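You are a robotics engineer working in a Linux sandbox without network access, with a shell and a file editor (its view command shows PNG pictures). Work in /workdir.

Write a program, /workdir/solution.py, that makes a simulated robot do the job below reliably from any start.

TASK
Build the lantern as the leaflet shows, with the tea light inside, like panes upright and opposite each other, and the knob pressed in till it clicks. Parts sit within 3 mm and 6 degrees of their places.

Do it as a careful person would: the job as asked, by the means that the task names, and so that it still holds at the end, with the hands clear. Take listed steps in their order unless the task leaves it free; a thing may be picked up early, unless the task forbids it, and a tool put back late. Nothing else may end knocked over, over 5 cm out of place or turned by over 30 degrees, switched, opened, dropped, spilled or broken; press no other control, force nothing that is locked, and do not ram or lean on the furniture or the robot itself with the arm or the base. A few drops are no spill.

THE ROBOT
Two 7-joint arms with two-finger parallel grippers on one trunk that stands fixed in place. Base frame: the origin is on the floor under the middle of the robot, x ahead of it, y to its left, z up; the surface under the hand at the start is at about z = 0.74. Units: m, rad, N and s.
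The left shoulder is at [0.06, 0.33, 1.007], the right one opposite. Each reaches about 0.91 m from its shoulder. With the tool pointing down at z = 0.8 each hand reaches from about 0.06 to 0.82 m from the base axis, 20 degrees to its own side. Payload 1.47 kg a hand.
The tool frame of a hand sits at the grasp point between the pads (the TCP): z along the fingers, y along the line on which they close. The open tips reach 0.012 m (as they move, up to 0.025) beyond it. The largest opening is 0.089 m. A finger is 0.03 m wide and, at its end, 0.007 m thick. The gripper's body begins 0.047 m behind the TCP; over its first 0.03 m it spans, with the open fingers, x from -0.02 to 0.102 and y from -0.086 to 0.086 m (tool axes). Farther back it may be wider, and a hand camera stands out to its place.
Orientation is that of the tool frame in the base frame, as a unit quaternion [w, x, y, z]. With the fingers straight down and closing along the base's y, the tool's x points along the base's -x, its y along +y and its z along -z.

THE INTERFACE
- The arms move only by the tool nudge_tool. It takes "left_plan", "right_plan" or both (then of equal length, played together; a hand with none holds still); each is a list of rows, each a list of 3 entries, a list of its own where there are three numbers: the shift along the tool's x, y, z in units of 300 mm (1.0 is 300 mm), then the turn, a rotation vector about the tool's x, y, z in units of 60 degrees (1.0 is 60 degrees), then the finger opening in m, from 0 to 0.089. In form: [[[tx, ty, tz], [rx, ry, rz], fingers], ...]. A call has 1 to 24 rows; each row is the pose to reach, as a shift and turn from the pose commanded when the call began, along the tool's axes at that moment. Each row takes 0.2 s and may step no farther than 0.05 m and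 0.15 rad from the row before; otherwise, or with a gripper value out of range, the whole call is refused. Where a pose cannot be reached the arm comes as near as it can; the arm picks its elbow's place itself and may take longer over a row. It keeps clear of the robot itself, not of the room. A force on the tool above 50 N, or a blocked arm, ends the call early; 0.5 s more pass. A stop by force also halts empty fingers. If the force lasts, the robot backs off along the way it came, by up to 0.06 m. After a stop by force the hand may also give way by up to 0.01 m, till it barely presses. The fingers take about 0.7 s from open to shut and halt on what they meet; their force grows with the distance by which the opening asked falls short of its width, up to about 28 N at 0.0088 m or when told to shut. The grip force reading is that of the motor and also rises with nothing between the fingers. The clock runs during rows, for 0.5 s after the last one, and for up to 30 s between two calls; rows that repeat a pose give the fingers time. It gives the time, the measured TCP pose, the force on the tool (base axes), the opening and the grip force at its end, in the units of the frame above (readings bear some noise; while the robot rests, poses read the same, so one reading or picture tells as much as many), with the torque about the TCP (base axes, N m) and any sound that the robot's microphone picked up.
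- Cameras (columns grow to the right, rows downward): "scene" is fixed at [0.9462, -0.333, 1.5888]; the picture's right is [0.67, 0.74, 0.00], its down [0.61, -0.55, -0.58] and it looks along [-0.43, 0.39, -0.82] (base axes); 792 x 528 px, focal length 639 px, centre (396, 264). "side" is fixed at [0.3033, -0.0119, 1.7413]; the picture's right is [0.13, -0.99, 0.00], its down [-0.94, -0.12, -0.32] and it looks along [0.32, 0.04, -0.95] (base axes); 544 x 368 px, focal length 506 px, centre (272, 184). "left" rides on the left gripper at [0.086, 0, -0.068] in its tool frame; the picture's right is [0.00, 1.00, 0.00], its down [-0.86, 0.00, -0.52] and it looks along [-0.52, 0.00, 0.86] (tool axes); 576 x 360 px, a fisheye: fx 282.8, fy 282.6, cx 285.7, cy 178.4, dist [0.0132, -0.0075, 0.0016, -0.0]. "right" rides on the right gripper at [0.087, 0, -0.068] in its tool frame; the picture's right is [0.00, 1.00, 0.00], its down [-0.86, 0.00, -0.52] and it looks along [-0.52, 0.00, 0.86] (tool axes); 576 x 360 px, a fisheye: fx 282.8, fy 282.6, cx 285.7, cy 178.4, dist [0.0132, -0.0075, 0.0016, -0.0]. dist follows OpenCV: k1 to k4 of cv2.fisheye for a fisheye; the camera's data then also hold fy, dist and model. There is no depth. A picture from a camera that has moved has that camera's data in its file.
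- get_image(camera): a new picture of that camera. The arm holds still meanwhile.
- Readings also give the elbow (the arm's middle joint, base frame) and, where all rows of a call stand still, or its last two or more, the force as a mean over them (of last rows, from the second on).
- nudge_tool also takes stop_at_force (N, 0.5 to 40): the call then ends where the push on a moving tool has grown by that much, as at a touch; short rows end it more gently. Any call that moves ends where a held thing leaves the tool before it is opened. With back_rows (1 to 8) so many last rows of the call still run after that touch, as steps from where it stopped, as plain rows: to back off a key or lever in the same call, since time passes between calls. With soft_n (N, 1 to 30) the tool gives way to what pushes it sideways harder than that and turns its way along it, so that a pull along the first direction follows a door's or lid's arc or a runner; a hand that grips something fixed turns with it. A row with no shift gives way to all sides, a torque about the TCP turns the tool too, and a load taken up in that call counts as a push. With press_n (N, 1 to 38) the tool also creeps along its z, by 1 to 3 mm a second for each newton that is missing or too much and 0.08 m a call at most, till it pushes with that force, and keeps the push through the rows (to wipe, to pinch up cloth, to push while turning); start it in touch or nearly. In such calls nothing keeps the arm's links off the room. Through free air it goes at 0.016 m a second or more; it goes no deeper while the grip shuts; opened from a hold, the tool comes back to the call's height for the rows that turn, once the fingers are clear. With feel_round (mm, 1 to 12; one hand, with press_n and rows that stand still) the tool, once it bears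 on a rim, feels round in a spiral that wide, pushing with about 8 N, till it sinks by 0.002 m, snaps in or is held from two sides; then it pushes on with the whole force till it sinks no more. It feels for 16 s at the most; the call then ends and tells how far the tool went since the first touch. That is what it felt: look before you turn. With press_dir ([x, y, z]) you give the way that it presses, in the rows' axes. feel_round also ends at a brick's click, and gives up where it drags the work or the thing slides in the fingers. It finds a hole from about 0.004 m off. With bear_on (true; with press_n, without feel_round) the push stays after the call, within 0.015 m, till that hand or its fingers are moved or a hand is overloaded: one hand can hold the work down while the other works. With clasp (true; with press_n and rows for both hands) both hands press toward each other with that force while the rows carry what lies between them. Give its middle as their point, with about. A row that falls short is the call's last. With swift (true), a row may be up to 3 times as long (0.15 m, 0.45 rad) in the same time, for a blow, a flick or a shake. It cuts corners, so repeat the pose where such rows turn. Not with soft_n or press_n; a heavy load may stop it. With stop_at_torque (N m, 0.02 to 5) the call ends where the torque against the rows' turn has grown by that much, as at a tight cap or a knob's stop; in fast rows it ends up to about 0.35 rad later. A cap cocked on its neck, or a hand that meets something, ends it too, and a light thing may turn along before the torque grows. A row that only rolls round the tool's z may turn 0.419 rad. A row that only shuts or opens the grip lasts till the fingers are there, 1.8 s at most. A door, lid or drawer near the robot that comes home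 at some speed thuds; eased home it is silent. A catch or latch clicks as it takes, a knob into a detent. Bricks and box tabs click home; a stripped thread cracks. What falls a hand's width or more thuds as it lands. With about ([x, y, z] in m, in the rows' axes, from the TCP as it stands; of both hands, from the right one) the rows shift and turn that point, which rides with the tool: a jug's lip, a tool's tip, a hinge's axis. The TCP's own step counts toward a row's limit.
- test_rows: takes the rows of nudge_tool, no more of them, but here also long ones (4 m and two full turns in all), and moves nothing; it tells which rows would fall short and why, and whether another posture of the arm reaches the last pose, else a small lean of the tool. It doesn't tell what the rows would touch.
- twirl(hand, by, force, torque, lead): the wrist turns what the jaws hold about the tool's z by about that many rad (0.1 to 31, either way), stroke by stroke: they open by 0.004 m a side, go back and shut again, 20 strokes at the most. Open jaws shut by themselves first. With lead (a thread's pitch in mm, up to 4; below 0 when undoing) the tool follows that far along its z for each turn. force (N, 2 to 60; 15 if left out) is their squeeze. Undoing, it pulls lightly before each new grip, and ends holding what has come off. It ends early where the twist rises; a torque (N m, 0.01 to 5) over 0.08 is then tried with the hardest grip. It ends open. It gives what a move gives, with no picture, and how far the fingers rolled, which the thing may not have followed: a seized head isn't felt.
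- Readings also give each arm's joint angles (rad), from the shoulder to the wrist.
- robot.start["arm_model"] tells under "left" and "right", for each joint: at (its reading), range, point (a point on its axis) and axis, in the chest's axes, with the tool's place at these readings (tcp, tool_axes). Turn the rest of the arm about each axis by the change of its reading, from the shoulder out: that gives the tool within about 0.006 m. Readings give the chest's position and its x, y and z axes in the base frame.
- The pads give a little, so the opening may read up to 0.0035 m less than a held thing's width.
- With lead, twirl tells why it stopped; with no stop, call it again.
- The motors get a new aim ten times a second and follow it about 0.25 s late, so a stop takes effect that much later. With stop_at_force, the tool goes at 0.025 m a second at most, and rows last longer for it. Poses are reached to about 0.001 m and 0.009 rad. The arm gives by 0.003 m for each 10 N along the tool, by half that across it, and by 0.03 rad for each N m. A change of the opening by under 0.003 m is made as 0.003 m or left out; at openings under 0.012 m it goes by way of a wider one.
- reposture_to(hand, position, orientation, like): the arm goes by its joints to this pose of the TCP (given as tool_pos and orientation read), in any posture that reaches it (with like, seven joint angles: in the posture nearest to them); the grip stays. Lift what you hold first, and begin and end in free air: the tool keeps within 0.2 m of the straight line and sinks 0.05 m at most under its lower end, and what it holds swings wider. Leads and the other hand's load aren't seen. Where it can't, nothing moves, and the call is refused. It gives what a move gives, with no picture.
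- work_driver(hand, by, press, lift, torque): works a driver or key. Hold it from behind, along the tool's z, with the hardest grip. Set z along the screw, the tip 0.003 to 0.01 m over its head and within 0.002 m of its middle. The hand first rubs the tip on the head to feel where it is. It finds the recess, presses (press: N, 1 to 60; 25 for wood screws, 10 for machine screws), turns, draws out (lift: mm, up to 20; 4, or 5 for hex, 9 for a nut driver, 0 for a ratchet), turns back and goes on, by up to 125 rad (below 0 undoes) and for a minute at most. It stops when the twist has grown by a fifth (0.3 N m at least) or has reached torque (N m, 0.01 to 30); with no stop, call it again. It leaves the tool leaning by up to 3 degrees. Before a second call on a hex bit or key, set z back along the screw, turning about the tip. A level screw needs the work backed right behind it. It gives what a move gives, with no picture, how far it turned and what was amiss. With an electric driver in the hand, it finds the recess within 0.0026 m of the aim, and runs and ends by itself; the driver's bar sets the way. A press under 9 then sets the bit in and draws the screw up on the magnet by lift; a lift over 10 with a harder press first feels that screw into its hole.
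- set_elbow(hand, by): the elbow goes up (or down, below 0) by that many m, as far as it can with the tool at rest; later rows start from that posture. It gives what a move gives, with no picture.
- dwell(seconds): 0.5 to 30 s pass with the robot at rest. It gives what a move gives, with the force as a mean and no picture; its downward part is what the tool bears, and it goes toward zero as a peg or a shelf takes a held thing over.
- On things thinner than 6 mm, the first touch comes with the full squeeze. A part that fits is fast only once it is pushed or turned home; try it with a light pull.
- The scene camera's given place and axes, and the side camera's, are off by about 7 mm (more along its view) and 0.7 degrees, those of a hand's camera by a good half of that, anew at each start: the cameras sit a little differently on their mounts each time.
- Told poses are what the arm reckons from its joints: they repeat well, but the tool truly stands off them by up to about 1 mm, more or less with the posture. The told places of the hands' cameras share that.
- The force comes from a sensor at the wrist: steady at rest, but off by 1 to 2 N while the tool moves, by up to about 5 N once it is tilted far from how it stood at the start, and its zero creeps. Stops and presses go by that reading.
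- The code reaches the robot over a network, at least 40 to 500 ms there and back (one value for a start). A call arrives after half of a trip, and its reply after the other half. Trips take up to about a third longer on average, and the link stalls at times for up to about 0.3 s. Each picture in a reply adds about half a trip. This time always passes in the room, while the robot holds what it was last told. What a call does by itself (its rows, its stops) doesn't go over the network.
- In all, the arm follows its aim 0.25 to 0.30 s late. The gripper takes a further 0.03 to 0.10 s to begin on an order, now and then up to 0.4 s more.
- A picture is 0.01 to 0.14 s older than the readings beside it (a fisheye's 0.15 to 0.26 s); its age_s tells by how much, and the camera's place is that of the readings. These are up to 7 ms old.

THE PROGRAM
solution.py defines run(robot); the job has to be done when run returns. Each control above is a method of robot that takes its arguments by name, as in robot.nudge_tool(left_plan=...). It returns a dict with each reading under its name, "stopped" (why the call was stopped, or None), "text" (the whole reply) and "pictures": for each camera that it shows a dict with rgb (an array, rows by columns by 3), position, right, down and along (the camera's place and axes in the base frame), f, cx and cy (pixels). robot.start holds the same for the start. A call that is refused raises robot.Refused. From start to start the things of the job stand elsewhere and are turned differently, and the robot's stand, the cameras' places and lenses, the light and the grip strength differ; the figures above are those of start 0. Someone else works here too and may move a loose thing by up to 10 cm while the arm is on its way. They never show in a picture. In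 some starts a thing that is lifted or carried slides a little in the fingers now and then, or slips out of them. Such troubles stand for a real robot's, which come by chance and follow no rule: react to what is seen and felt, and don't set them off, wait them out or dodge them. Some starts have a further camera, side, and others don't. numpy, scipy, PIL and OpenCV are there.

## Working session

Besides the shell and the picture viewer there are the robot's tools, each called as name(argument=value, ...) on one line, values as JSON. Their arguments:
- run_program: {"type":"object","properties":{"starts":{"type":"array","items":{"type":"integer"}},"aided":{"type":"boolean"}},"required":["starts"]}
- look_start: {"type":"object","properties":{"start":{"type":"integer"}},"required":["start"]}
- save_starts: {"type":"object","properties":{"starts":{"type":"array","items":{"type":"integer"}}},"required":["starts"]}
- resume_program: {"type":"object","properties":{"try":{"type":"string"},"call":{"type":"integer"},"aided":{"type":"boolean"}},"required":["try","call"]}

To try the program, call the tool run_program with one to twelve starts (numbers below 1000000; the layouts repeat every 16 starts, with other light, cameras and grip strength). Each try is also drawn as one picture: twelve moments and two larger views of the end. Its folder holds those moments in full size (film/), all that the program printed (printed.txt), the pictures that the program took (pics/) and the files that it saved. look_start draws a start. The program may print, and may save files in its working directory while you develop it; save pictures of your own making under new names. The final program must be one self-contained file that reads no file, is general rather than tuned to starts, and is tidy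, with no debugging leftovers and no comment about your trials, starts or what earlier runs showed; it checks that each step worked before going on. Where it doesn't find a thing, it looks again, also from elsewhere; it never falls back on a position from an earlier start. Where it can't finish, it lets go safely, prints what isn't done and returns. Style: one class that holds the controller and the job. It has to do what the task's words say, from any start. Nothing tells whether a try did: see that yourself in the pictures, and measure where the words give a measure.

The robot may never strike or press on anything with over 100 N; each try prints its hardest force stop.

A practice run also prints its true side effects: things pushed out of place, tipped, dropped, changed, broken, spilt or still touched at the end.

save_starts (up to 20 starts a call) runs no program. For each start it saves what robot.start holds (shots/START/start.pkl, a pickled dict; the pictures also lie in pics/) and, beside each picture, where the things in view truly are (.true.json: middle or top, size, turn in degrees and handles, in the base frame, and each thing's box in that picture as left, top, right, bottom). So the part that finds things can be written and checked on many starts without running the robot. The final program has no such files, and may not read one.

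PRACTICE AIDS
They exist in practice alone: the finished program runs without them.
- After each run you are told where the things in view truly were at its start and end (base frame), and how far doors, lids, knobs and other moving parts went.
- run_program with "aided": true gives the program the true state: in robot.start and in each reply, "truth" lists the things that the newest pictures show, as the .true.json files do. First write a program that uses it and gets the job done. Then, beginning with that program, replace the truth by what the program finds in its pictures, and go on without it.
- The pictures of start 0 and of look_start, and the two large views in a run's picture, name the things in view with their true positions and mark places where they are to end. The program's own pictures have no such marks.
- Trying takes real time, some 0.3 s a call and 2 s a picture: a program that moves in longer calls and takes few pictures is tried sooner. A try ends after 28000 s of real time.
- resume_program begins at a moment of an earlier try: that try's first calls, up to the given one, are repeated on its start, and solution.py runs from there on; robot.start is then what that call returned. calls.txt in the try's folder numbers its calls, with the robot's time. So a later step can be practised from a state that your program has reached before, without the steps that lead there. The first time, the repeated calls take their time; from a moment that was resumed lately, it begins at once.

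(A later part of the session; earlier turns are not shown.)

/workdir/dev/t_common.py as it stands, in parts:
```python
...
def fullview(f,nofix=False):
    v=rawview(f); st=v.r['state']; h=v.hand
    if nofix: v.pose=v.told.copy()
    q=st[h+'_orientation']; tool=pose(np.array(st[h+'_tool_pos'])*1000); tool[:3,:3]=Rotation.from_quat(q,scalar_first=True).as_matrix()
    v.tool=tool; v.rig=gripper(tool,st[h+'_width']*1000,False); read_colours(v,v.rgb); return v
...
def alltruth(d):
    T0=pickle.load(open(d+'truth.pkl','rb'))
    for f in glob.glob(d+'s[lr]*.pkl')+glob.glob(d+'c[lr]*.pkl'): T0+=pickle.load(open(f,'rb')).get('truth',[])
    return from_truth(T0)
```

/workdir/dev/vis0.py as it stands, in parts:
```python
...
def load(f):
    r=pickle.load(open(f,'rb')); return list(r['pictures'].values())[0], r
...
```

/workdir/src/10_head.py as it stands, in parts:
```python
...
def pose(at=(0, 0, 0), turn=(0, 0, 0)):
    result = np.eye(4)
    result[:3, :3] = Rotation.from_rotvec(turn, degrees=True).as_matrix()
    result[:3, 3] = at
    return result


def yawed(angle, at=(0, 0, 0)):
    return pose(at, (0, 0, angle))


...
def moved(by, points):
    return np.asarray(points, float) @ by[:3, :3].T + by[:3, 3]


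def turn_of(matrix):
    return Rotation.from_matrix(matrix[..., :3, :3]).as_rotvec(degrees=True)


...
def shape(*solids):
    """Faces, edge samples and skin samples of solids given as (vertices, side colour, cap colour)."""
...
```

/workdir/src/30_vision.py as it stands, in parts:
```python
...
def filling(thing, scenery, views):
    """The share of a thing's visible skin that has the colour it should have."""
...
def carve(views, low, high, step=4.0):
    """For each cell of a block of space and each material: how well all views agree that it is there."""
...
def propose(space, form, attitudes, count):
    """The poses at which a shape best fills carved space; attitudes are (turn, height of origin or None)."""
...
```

View /workdir/view/a.png

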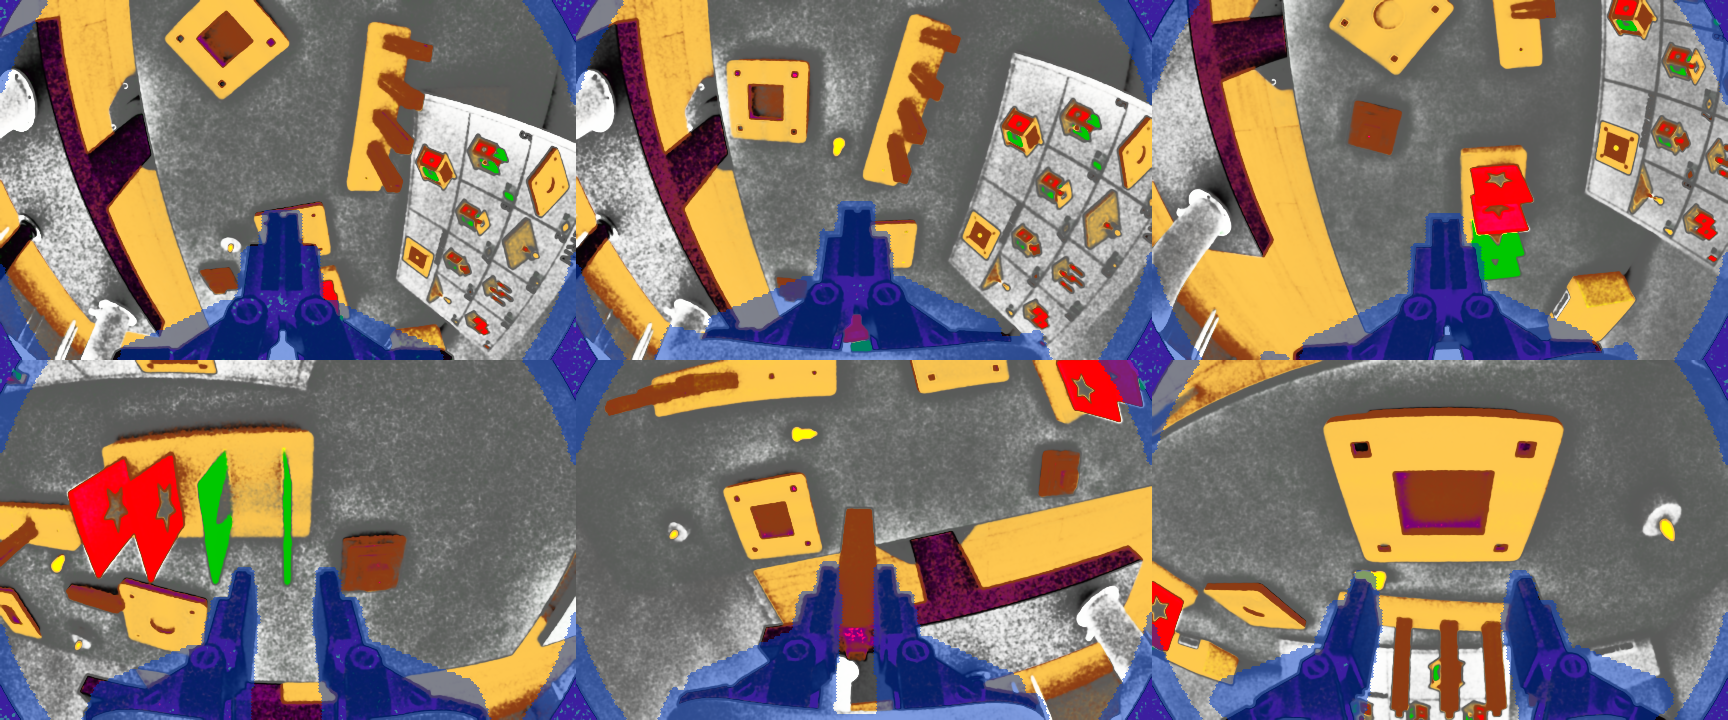

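```bash
cd /workdir; cat > dev/t4.py <<'E'
from t_common import *
def att(turn,h,span,step): return [(yawed(a)@pose(turn=turn),h) for a in np.arange(0,span,step)]
REST={'frame':att((0,0,0),754,90,5),'base':att((0,0,0),740,90,5),'post':att((0,0,0),756,90,15),'red pane':att((0,0,0),745,180,4),'green pane':att((0,0,0),745,180,4),
'roof':att((0,0,0),746,90,8),'tea light':att((0,0,0),740,1,1),'knob':att((0,79,0),745.4,360,15),'post block':att((0,0,0),740,180,3),'pane block':att((0,0,0),740,180,4)}
CNT={'post':4,'red pane':2,'green pane':2}
for s in map(int,sys.argv[1:]):
    d=f'runs/006_start{s}/'; T=alltruth(d); t0=time.time()
    S=[fullview(f,True) for f in sorted(glob.glob(d+'s[lr]*.pkl'))]
    sp=carve(S,(350,-250,754),(800,350,755))
    c=propose(sp,SHAPES['base'],REST['base'],3); b=[t for t in T if t.kind=='base'][0]
    print('==',s,'base cands',[(round(float(x),2),(p[:2,3]-b.pose[:2,3]).round().tolist()) for x,p in c])
    base=Record(kind='base',shape=SHAPES['base'],pose=min(c,key=lambda e:norm(e[1][:3,3]-b.pose[:3,3]))[1]); C=[]
    for h in HANDS:
        V=[fullview(f,True) for f in sorted(glob.glob(d+f'c{h}?.pkl'))]; m=np.eye(4); C+=V
        q=fit([base],[],V,(8,8,1.5,0.1,0.1,4),(14,9,5,3,2,2),mount=m)
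        print(h,round(q,2),m[:3,3],turn_of(m),np.load(d+f'fix_{h}.npy')[:3]*1000,base.pose[:3,3]-b.pose[:3,3],[round(float(fit([Record(**vars(base))],[],[v],[1e-3]*6,(2,))),2) for v in V])
        np.save(d+f'fix_{h}.npy',np.r_[m[:3,3]/1000,np.radians(turn_of(m))])
        for v in S:
            if v.hand==h: v.pose=v.told@m
    t1=time.time(); V=S+C[::3]; sp=carve(V,(350,-500,742),(860,650,872)); t2=time.time(); found=[]
    for k in REST:
        out=[]
        for sc,p in propose(sp,SHAPES[k],REST[k],CNT.get(k,1)+2):
            t=Record(kind=k,shape=SHAPES[k],pose=p); VV=[v for v in V if norm(v.pose[:3,3]-p[:3,3])<600]
            q=fit([t],found,VV,(4,4,1,1,1,6),(4,2.5,2)); f=filling(t,found,VV); mid=moved(t.pose,t.shape.middle)
            o=min([o for o in T if o.kind==k] or [t],key=lambda o:norm(moved(o.pose,o.shape.middle)-mid)); e=mid-moved(o.pose,o.shape.middle)
            ok=norm(e)<8
            out.append(f'{"*" if ok else ""}{sc:.2f}/{q:.2f}/{f:.2f}'+(f' {e.round(1)} {(turn_of(t.pose@inv(o.pose))[2]+45)%90-45:.0f}' if ok else ''))
            if ok: found.append(t)
        print('  ',k,' | '.join(out))
    print('time',round(t1-t0,1),round(t2-t1,1),round(time.time()-t2,1))
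E
python dev/t4.py 16 17 18 19 20 21 22 23
```

```text
== 16 base cands [(0.39, [23.0, 6.0]), (0.36, [8.0, -9.0]), (0.34, [39.0, 2.0])]
left 0.99 [ 1.92 -0.62  2.93] [-0.38 -0.27  0.23] [ 1.97 -0.53  3.92] [-0.08  0.15 -1.66] [0.97, 0.97, 0.96, 0.98, 0.97, 0.97, 0.97]
right 0.99 [-0.15 -1.8  -1.08] [-0.27 -0.44  0.04] [-0.04 -2.02 -0.89] [-0.55  1.35 -0.49] [0.97, 0.95, 0.97, 0.98, 0.98, 0.98, 0.98]
   frame *0.48/0.87/0.88 [ 0.5  0.2 -1.2] 0 | 0.45/0.20/0.68 | *0.44/0.89/0.88 [ 0.4  0.2 -0.9] 0
   base *0.55/0.91/0.00 [-0.3  0.6 -1. ] -0 | 0.49/0.15/0.00 | 0.48/0.12/0.00
   post *0.68/0.76/0.86 [ 0.  -0.4  0.3] -5 | *0.64/0.77/0.83 [ 0.3 -0.3 -0.4] -2 | *0.58/0.55/0.86 [ 0.9 -0.7 -1.1] 18 | *0.57/0.91/0.86 [ 0.9 -0.1 -0.7] -1
   red pane 0.42/0.30/0.76 | 0.41/0.09/0.61 | *0.39/0.60/0.77 [ 1.2 -1.7 -0.9] 1 | *0.38/0.56/0.80 [ 1.7 -3.3  0.3] 1
   green pane 0.43/0.28/0.58 | 0.43/0.18/0.85 | 0.38/0.18/0.81 | 0.38/0.21/0.66
   roof *0.74/0.85/0.81 [-0.7  1.   0.1] 0 | 0.53/0.12/0.49 | 0.52/0.16/0.31
   tea light *0.42/0.89/0.47 [0.2 0.6 1. ] 26 | 0.15/0.04/0.04 | 0.15/0.03/0.04
   knob *0.38/0.88/0.65 [ 1.4 -0.1 -1.1] 35 | 0.21/0.27/0.25 | 0.20/0.04/0.14
   post block *0.41/0.86/0.85 [0.3 0.2 0.6] 0 | 0.39/0.24/0.59 | 0.39/0.48/0.42
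   pane block 0.45/0.20/0.65 | 0.43/0.16/0.61 | 0.42/0.25/0.62
time 1.9 2.0 7.3
== 17 base cands [(0.44, [-32.0, 13.0]), (0.43, [-16.0, 29.0]), (0.43, [-11.0, 14.0])]
left 0.14 [ 0.67  2.46 -0.55] [ 0.31 -0.12 -0.18] [-0.87  0.65  3.26] [-5.36 13.23 -0.28] [0.19, 0.13, 0.14, 0.13, 0.16, 0.14, 0.12]
right 0.99 [ 0.25  2.96 -4.07] [0.9  0.01 0.32] [ 0.28  2.4  -3.87] [ 0.27  0.57 -0.61] [0.97, 0.98, 0.97, 0.98, 0.98, 0.98, 0.97]
   frame *0.48/0.77/0.90 [ 1.2  1.5 -0.1] -0 | 0.45/0.38/0.47 | 0.43/0.09/0.16
   base *0.57/0.84/0.00 [ 0.8 -0.3 -0. ] -1 | 0.50/0.10/0.00 | 0.47/0.06/0.00
   post *0.67/0.46/0.78 [ 0.7 -4.2  3. ] 28 | *0.62/0.73/0.81 [ 2.3 -0.   2.5] 1 | *0.62/0.59/0.85 [ 2.5 -0.2  1.8] 20 | *0.61/0.71/0.86 [ 1.8 -0.4  1.2] -11
   red pane *0.47/0.53/0.69 [ 2.4 -2.4  1.3] -0 | *0.42/0.45/0.63 [ 2.4 -3.5  1.3] -1 | 0.39/0.28/0.44 | 0.39/0.21/0.21
   green pane 0.42/0.18/0.57 | 0.41/0.15/0.53 | 0.38/0.19/0.53 | *0.38/0.46/0.69 [ 1.5 -2.5  0.3] -1
   roof *0.67/0.73/0.82 [ 0.2 -1.5  2.6] -0 | *0.59/0.80/0.61 [0.7 0.5 0.2] -0 | *0.52/0.84/0.72 [0.6 0.1 0.5] -1
   tea light *0.31/0.84/0.43 [ 0.3 -0.3  1.5] -20 | 0.20/0.05/0.06 | 0.18/0.07/0.32
   knob *0.66/0.76/0.68 [ 1.3 -0.1  0.6] 1 | 0.51/0.14/0.05
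   post block 0.46/0.24/0.61 | 0.43/0.07/0.54 | 0.42/0.10/0.58
   pane block 0.44/0.20/0.56 | 0.41/0.26/0.57 | 0.40/0.09/0.47
time 1.6 2.0 7.6
== 18 base cands [(0.44, [6.0, 17.0]), (0.4, [-201.0, 341.0]), (0.38, [17.0, 24.0])]
left 0.33 [  2.28   2.81 -10.65] [ 0.18 -0.01 -0.33] [ 1.25  2.51 -9.02] [-0.38 22.09 -0.38] [0.23, 0.32, 0.33, 0.34, 0.44, 0.24, 0.34]
right 0.31 [ 3.    0.18 -1.03] [-0.17  0.05  0.64] [ 2.11 -0.22  0.57] [-0.79 22.74 -1.9 ] [0.35, 0.32, 0.38, 0.34, 0.26, 0.28, 0.25]
   frame *0.45/0.84/0.88 [ 0.4 -0.9  0.2] 1 | 0.43/0.16/0.61 | 0.43/0.05/0.87
   base *0.56/0.82/0.00 [ 0.5 -0.  -0.3] -0 | 0.49/0.20/0.00 | *0.48/0.85/0.00 [-0.5  0.9 -1.1] -1
   post *0.62/0.46/0.85 [1.3 1.1 1.7] -13 | *0.60/0.48/0.85 [0.8 1.9 1.3] 4 | *0.54/0.51/0.88 [0.6 0.1 2.1] -11 | *0.54/0.66/0.89 [ 0.9 -0.9  1.1] 4
   red pane 0.38/0.17/0.65 | 0.37/0.07/0.75 | 0.37/0.11/0.63 | 0.36/0.10/0.73
   green pane *0.47/0.48/0.80 [ 0.7 -3.1  1.9] -1 | 0.38/0.34/0.66 | 0.36/0.19/0.52 | 0.35/0.15/0.48
   roof *0.69/0.60/0.82 [ 1.   3.3 -0. ] 0
   tea light *0.42/0.91/0.44 [ 0.3 -0.9 -0.5] 19 | 0.15/0.13/0.14 | 0.13/0.03/0.01
   knob *0.68/0.63/0.60 [1. 0. 0.] -25 | 0.48/0.33/0.45
   post block 0.40/0.10/0.61 | 0.40/0.35/0.42 | 0.40/0.05/0.57
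   pane block 0.41/0.04/0.45 | 0.40/0.12/0.52 | 0.40/0.04/0.44
time 1.6 1.8 7.0
== 19 base cands [(0.43, [-24.0, 13.0]), (0.43, [-9.0, 22.0]), (0.42, [10.0, 28.0])]
left 0.05 [-0.49  4.22 -9.6 ] [-0.29  0.09  0.02] [0.77 1.68 1.71] [-4.79 17.33  0.1 ] [0.06, 0.05, 0.09, 0.04, 0.04, 0.04, 0.04]
right 0.05 [  1.13   3.23 -27.07] [-1.09  0.04 -0.28] [-1.18 -3.25  1.81] [-3.5  15.75  0.05] [0.08, 0.06, 0.07, 0.04, 0.03, 0.03, 0.04]
   frame 0.41/0.09/0.95 | 0.40/0.29/0.88 | 0.39/0.12/0.88
   base 0.46/0.17/0.00 | *0.46/0.40/0.00 [0.3 0.2 4.5] -0 | 0.46/0.21/0.00
   post *0.69/0.87/0.89 [0.5 1.  3.9] 0 | *0.65/0.77/0.87 [ 1.1 -0.   4.9] -1 | *0.62/0.45/0.78 [2.  3.9 4. ] -19 | *0.62/0.51/0.77 [0.8 4.9 2.6] 25
   red pane *0.46/0.37/0.39 [1.3 5.5 0. ] 2 | 0.45/0.30/0.31 | 0.43/0.35/0.27 | 0.42/0.32/0.39
   green pane *0.48/0.29/0.64 [ 1.5 -4.5 -0.2] -15 | *0.46/0.33/0.70 [ 1.7 -3.6  1.6] -8 | 0.45/0.15/0.60 | 0.45/0.22/0.28
   roof 0.50/0.21/0.77 | 0.43/0.08/0.66 | 0.40/0.20/0.80
   tea light 0.18/0.09/0.30 | 0.13/0.09/0.07 | 0.12/0.02/0.03
   knob 0.26/0.45/0.57
   post block 0.43/0.10/0.33 | 0.41/0.09/0.29 | 0.40/0.13/0.29
   pane block 0.40/0.08/0.53 | 0.39/0.06/0.54 | 0.39/0.09/0.57
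time 1.6 1.8 6.6
== 20 base cands [(0.4, [7.0, 11.0]), (0.4, [-0.0, 32.0]), (0.4, [-13.0, 14.0])]
left 0.99 [-0.34  5.19 -5.52] [-0.37  0.21 -0.55] [-0.73  4.59 -5.04] [-0.49  0.34 -1.71] [0.98, 0.96, 0.98, 0.98, 0.96, 0.98, 0.97]
right 0.93 [3.72 2.39 4.36] [ 0.48 -0.52  0.73] [3.79 1.22 2.07] [-1.04 -0.12 -3.58] [0.98, 0.88, 0.79, 0.82, 0.97, 0.98, 0.97]
   frame *0.49/0.79/0.89 [-1.9 -0.3 -0.6] 1 | *0.45/0.73/0.87 [ 0.5 -0.4 -0.7] 1 | 0.43/0.06/0.84
   base *0.57/0.80/0.00 [-0.5  0.1 -1.7] -0 | 0.50/0.04/0.00 | 0.49/0.16/0.00
   post *0.63/0.51/0.84 [-0.3  4.4 -3.2] -13 | 0.61/0.46/0.85 | *0.52/0.41/0.92 [-1.4  4.5 -1.6] -9 | *0.51/0.47/0.87 [-2.3  2.6  0.3] -22 | *0.48/0.53/0.79 [-4.2  2.9  1.7] 40 | 0.46/0.60/0.28
   red pane *0.66/0.66/0.57 [ 1.9 -1.4 -3.4] -2 | 0.58/0.56/0.45 | 0.56/0.55/0.44 | *0.55/0.52/0.57 [ 2.9  0.  -2.2] -1
   green pane *0.47/0.26/0.63 [-5.2 -5.3  0.1] -17 | 0.42/0.17/0.47 | 0.41/0.22/0.56 | 0.40/0.22/0.36
   roof *0.70/0.60/0.82 [ 1.5 -1.6 -2.3] 2 | 0.49/0.27/0.66
   tea light *0.29/0.66/0.45 [-0.8  2.5  0.2] -24 | 0.22/0.05/0.08
   knob *0.58/0.65/0.58 [ 0.6  3.4 -1.7] 37 | 0.40/0.42/0.48 | 0.29/0.09/0.07
   post block 0.39/0.05/0.54 | 0.38/0.17/0.46 | 0.38/0.05/0.49
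   pane block 0.40/0.09/0.46 | 0.40/0.13/0.50 | 0.40/0.17/0.36
time 1.7 1.9 7.9
== 21 base cands [(0.42, [-21.0, 13.0]), (0.41, [-36.0, 6.0]), (0.39, [-37.0, 26.0])]
left 0.32 [ 1.22 -0.11  0.15] [ 0.1   0.61 -0.17] [-0.02 -0.03 -1.67] [-22.79   1.7   -4.81] [0.39, 0.33, 0.24, 0.28, 0.33, 0.37, 0.25]
right 0.34 [-3.57  1.27 -9.5 ] [-0.31  0.52 -0.5 ] [-2.47  0.75 -7.83] [-22.21   2.85  -2.46] [0.24, 0.35, 0.35, 0.34, 0.37, 0.25, 0.32]
   frame *0.44/0.65/0.84 [-0.5  1.9 -2.4] 0 | 0.41/0.06/0.66 | 0.41/0.05/0.83
   base *0.57/0.64/0.00 [-0.7 -0.2 -4.1] 0 | *0.50/0.48/0.00 [ 1.7 -0.7 -2.8] 1 | 0.49/0.05/0.00
   post *0.67/0.43/0.80 [ 0.6  2.5 -1.7] 38 | *0.63/0.34/0.82 [0.2 4.  0.8] -41 | *0.58/0.46/0.81 [-0.   5.7 -3.6] 10 | *0.57/0.47/0.78 [ 0.   3.1 -2.4] -35
   red pane 0.47/0.23/0.64 | 0.43/0.18/0.83 | 0.41/0.39/0.76 | 0.41/0.21/0.72
   green pane *0.40/0.35/0.68 [-1.5  0.6 -3.1] 1 | *0.39/0.38/0.50 [-0.9  1.  -3.3] 1 | *0.37/0.44/0.66 [ 4.1 -0.5 -0.8] 1 | *0.33/0.43/0.47 [ 0.5  2.3 -3.2] 1
   roof *0.77/0.62/0.86 [ 2.3  1.1 -5.6] 1
   tea light *0.37/0.58/0.48 [-0.3 -0.6 -2.9] -4 | 0.17/0.03/0.02
   knob 0.58/0.32/0.51 | 0.47/0.29/0.45 | 0.39/0.38/0.60
   post block *0.41/0.65/0.80 [ 1.5  3.5 -4.9] -0 | 0.41/0.04/0.50 | 0.39/0.55/0.71
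   pane block 0.41/0.09/0.48 | 0.41/0.04/0.46 | 0.41/0.23/0.49
time 1.6 2.1 7.6
== 22 base cands [(0.42, [-30.0, -8.0]), (0.4, [3.0, -2.0]), (0.4, [-23.0, 17.0])]
left 0.99 [ 3.62  2.29 -7.5 ] [0.46 0.1  0.65] [ 3.45  1.8  -5.39] [-0.55 -0.43 -0.34] [0.97, 0.98, 0.95, 0.98, 0.96, 0.98, 0.97]
right 0.99 [-3.49 -2.89 -8.42] [-0.31  0.24  0.6 ] [-3.29 -3.22 -8.04] [ 0.24 -0.56 -0.7 ] [0.98, 0.96, 0.97, 0.98, 0.97, 0.98, 0.97]
   frame *0.47/0.93/0.87 [-0.1 -0.4 -0.5] -1 | 0.44/0.06/0.36 | 0.44/0.24/0.45
   base *0.55/0.94/0.00 [-0.2 -0.4 -1.1] -0 | 0.50/0.05/0.00 | 0.50/0.07/0.00
   post *0.74/0.91/0.86 [ 0.6 -1.6  1.1] -1 | *0.72/0.91/0.87 [-0.1 -0.5  0.4] 1 | *0.72/0.81/0.84 [-0.  -1.1  0.6] -2 | *0.71/0.86/0.82 [-0.1 -0.4  0.8] -1
   red pane 0.38/0.28/0.69 | 0.38/0.22/0.54 | 0.37/0.23/0.67 | 0.37/0.31/0.67
   green pane 0.39/0.33/0.72 | *0.36/0.51/0.78 [ 1.4 -1.  -1.1] -0 | 0.34/0.14/0.49 | 0.32/0.33/0.62
   roof *0.70/0.85/0.87 [-1.1 -0.6 -0.2] -0 | 0.55/0.18/0.64 | 0.44/0.11/0.63
   tea light *0.44/0.88/0.53 [ 0.4 -1.1  0.4] -8 | 0.23/0.13/0.24 | 0.21/0.06/0.06
   knob *0.52/0.45/0.52 [ 2.2 -5.9  1.4] 29 | 0.40/0.33/0.43 | 0.29/0.10/0.14
   post block *0.45/0.80/0.87 [ 0.6 -0.7 -0.7] -0 | 0.44/0.06/0.57 | 0.44/0.68/0.77
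   pane block 0.47/0.06/0.52 | 0.46/0.11/0.45 | 0.46/0.17/0.51
time 1.8 2.1 8.4
== 23 base cands [(0.39, [-2.0, 240.0]), (0.37, [-28.0, 6.0]), (0.37, [-38.0, -1.0])]
left 0.12 [ 0.06  0.31 -7.71] [-0.37  0.01 -0.58] [-0.03 -2.16  2.77] [-15.42   5.7   -1.16] [0.12, 0.1, 0.09, 0.12, 0.09, 0.14, 0.09]
right 0.1 [-0.63  2.2  -9.25] [-0.43 -0.01  0.21] [1.92 3.49 2.37] [-12.93   2.51  -2.34] [0.1, 0.09, 0.08, 0.11, 0.1, 0.1, 0.08]
   frame *0.46/0.47/0.86 [0.9 5.3 3. ] 0 | 0.42/0.54/0.86 | 0.42/0.07/0.89
   base *0.55/0.65/0.00 [0.  0.7 5. ] 0 | 0.50/0.18/0.00 | 0.47/0.21/0.00
   post 0.65/0.51/0.88 | *0.61/0.40/0.87 [4.1 5.5 3.1] 26 | *0.59/0.36/0.78 [1.4 4.7 5.1] 19 | *0.58/0.37/0.88 [1.2 5.7 4. ] 29 | 0.51/0.51/0.86
   red pane *0.41/0.35/0.68 [0.6 3.4 4.9] -0 | *0.38/0.39/0.57 [ 1.6 -2.6 -2.8] -0 | 0.34/0.25/0.36 | 0.33/0.21/0.41
   green pane 0.35/0.39/0.69 | 0.34/0.10/0.60 | 0.34/0.20/0.61 | *0.32/0.14/0.63 [-6.7  1.1  3.9] -1
   roof *0.55/0.66/0.86 [-0.4 -1.3  5.5] 1 | *0.50/0.69/0.86 [-0.9 -0.9  5.9] 1 | 0.39/0.07/0.39
   tea light *0.15/0.62/0.48 [-5.2 -0.1  1.2] -25 | 0.10/0.06/0.25
   knob *0.27/0.34/0.47 [-2.5  3.3  3.8] -18
   post block 0.41/0.62/0.75 | *0.39/0.70/0.76 [2.4 3.3 3.2] 1 | 0.38/0.44/0.14
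   pane block 0.43/0.04/0.41 | 0.41/0.10/0.43 | 0.40/0.18/0.43
time 1.5 2.0 7.8
```

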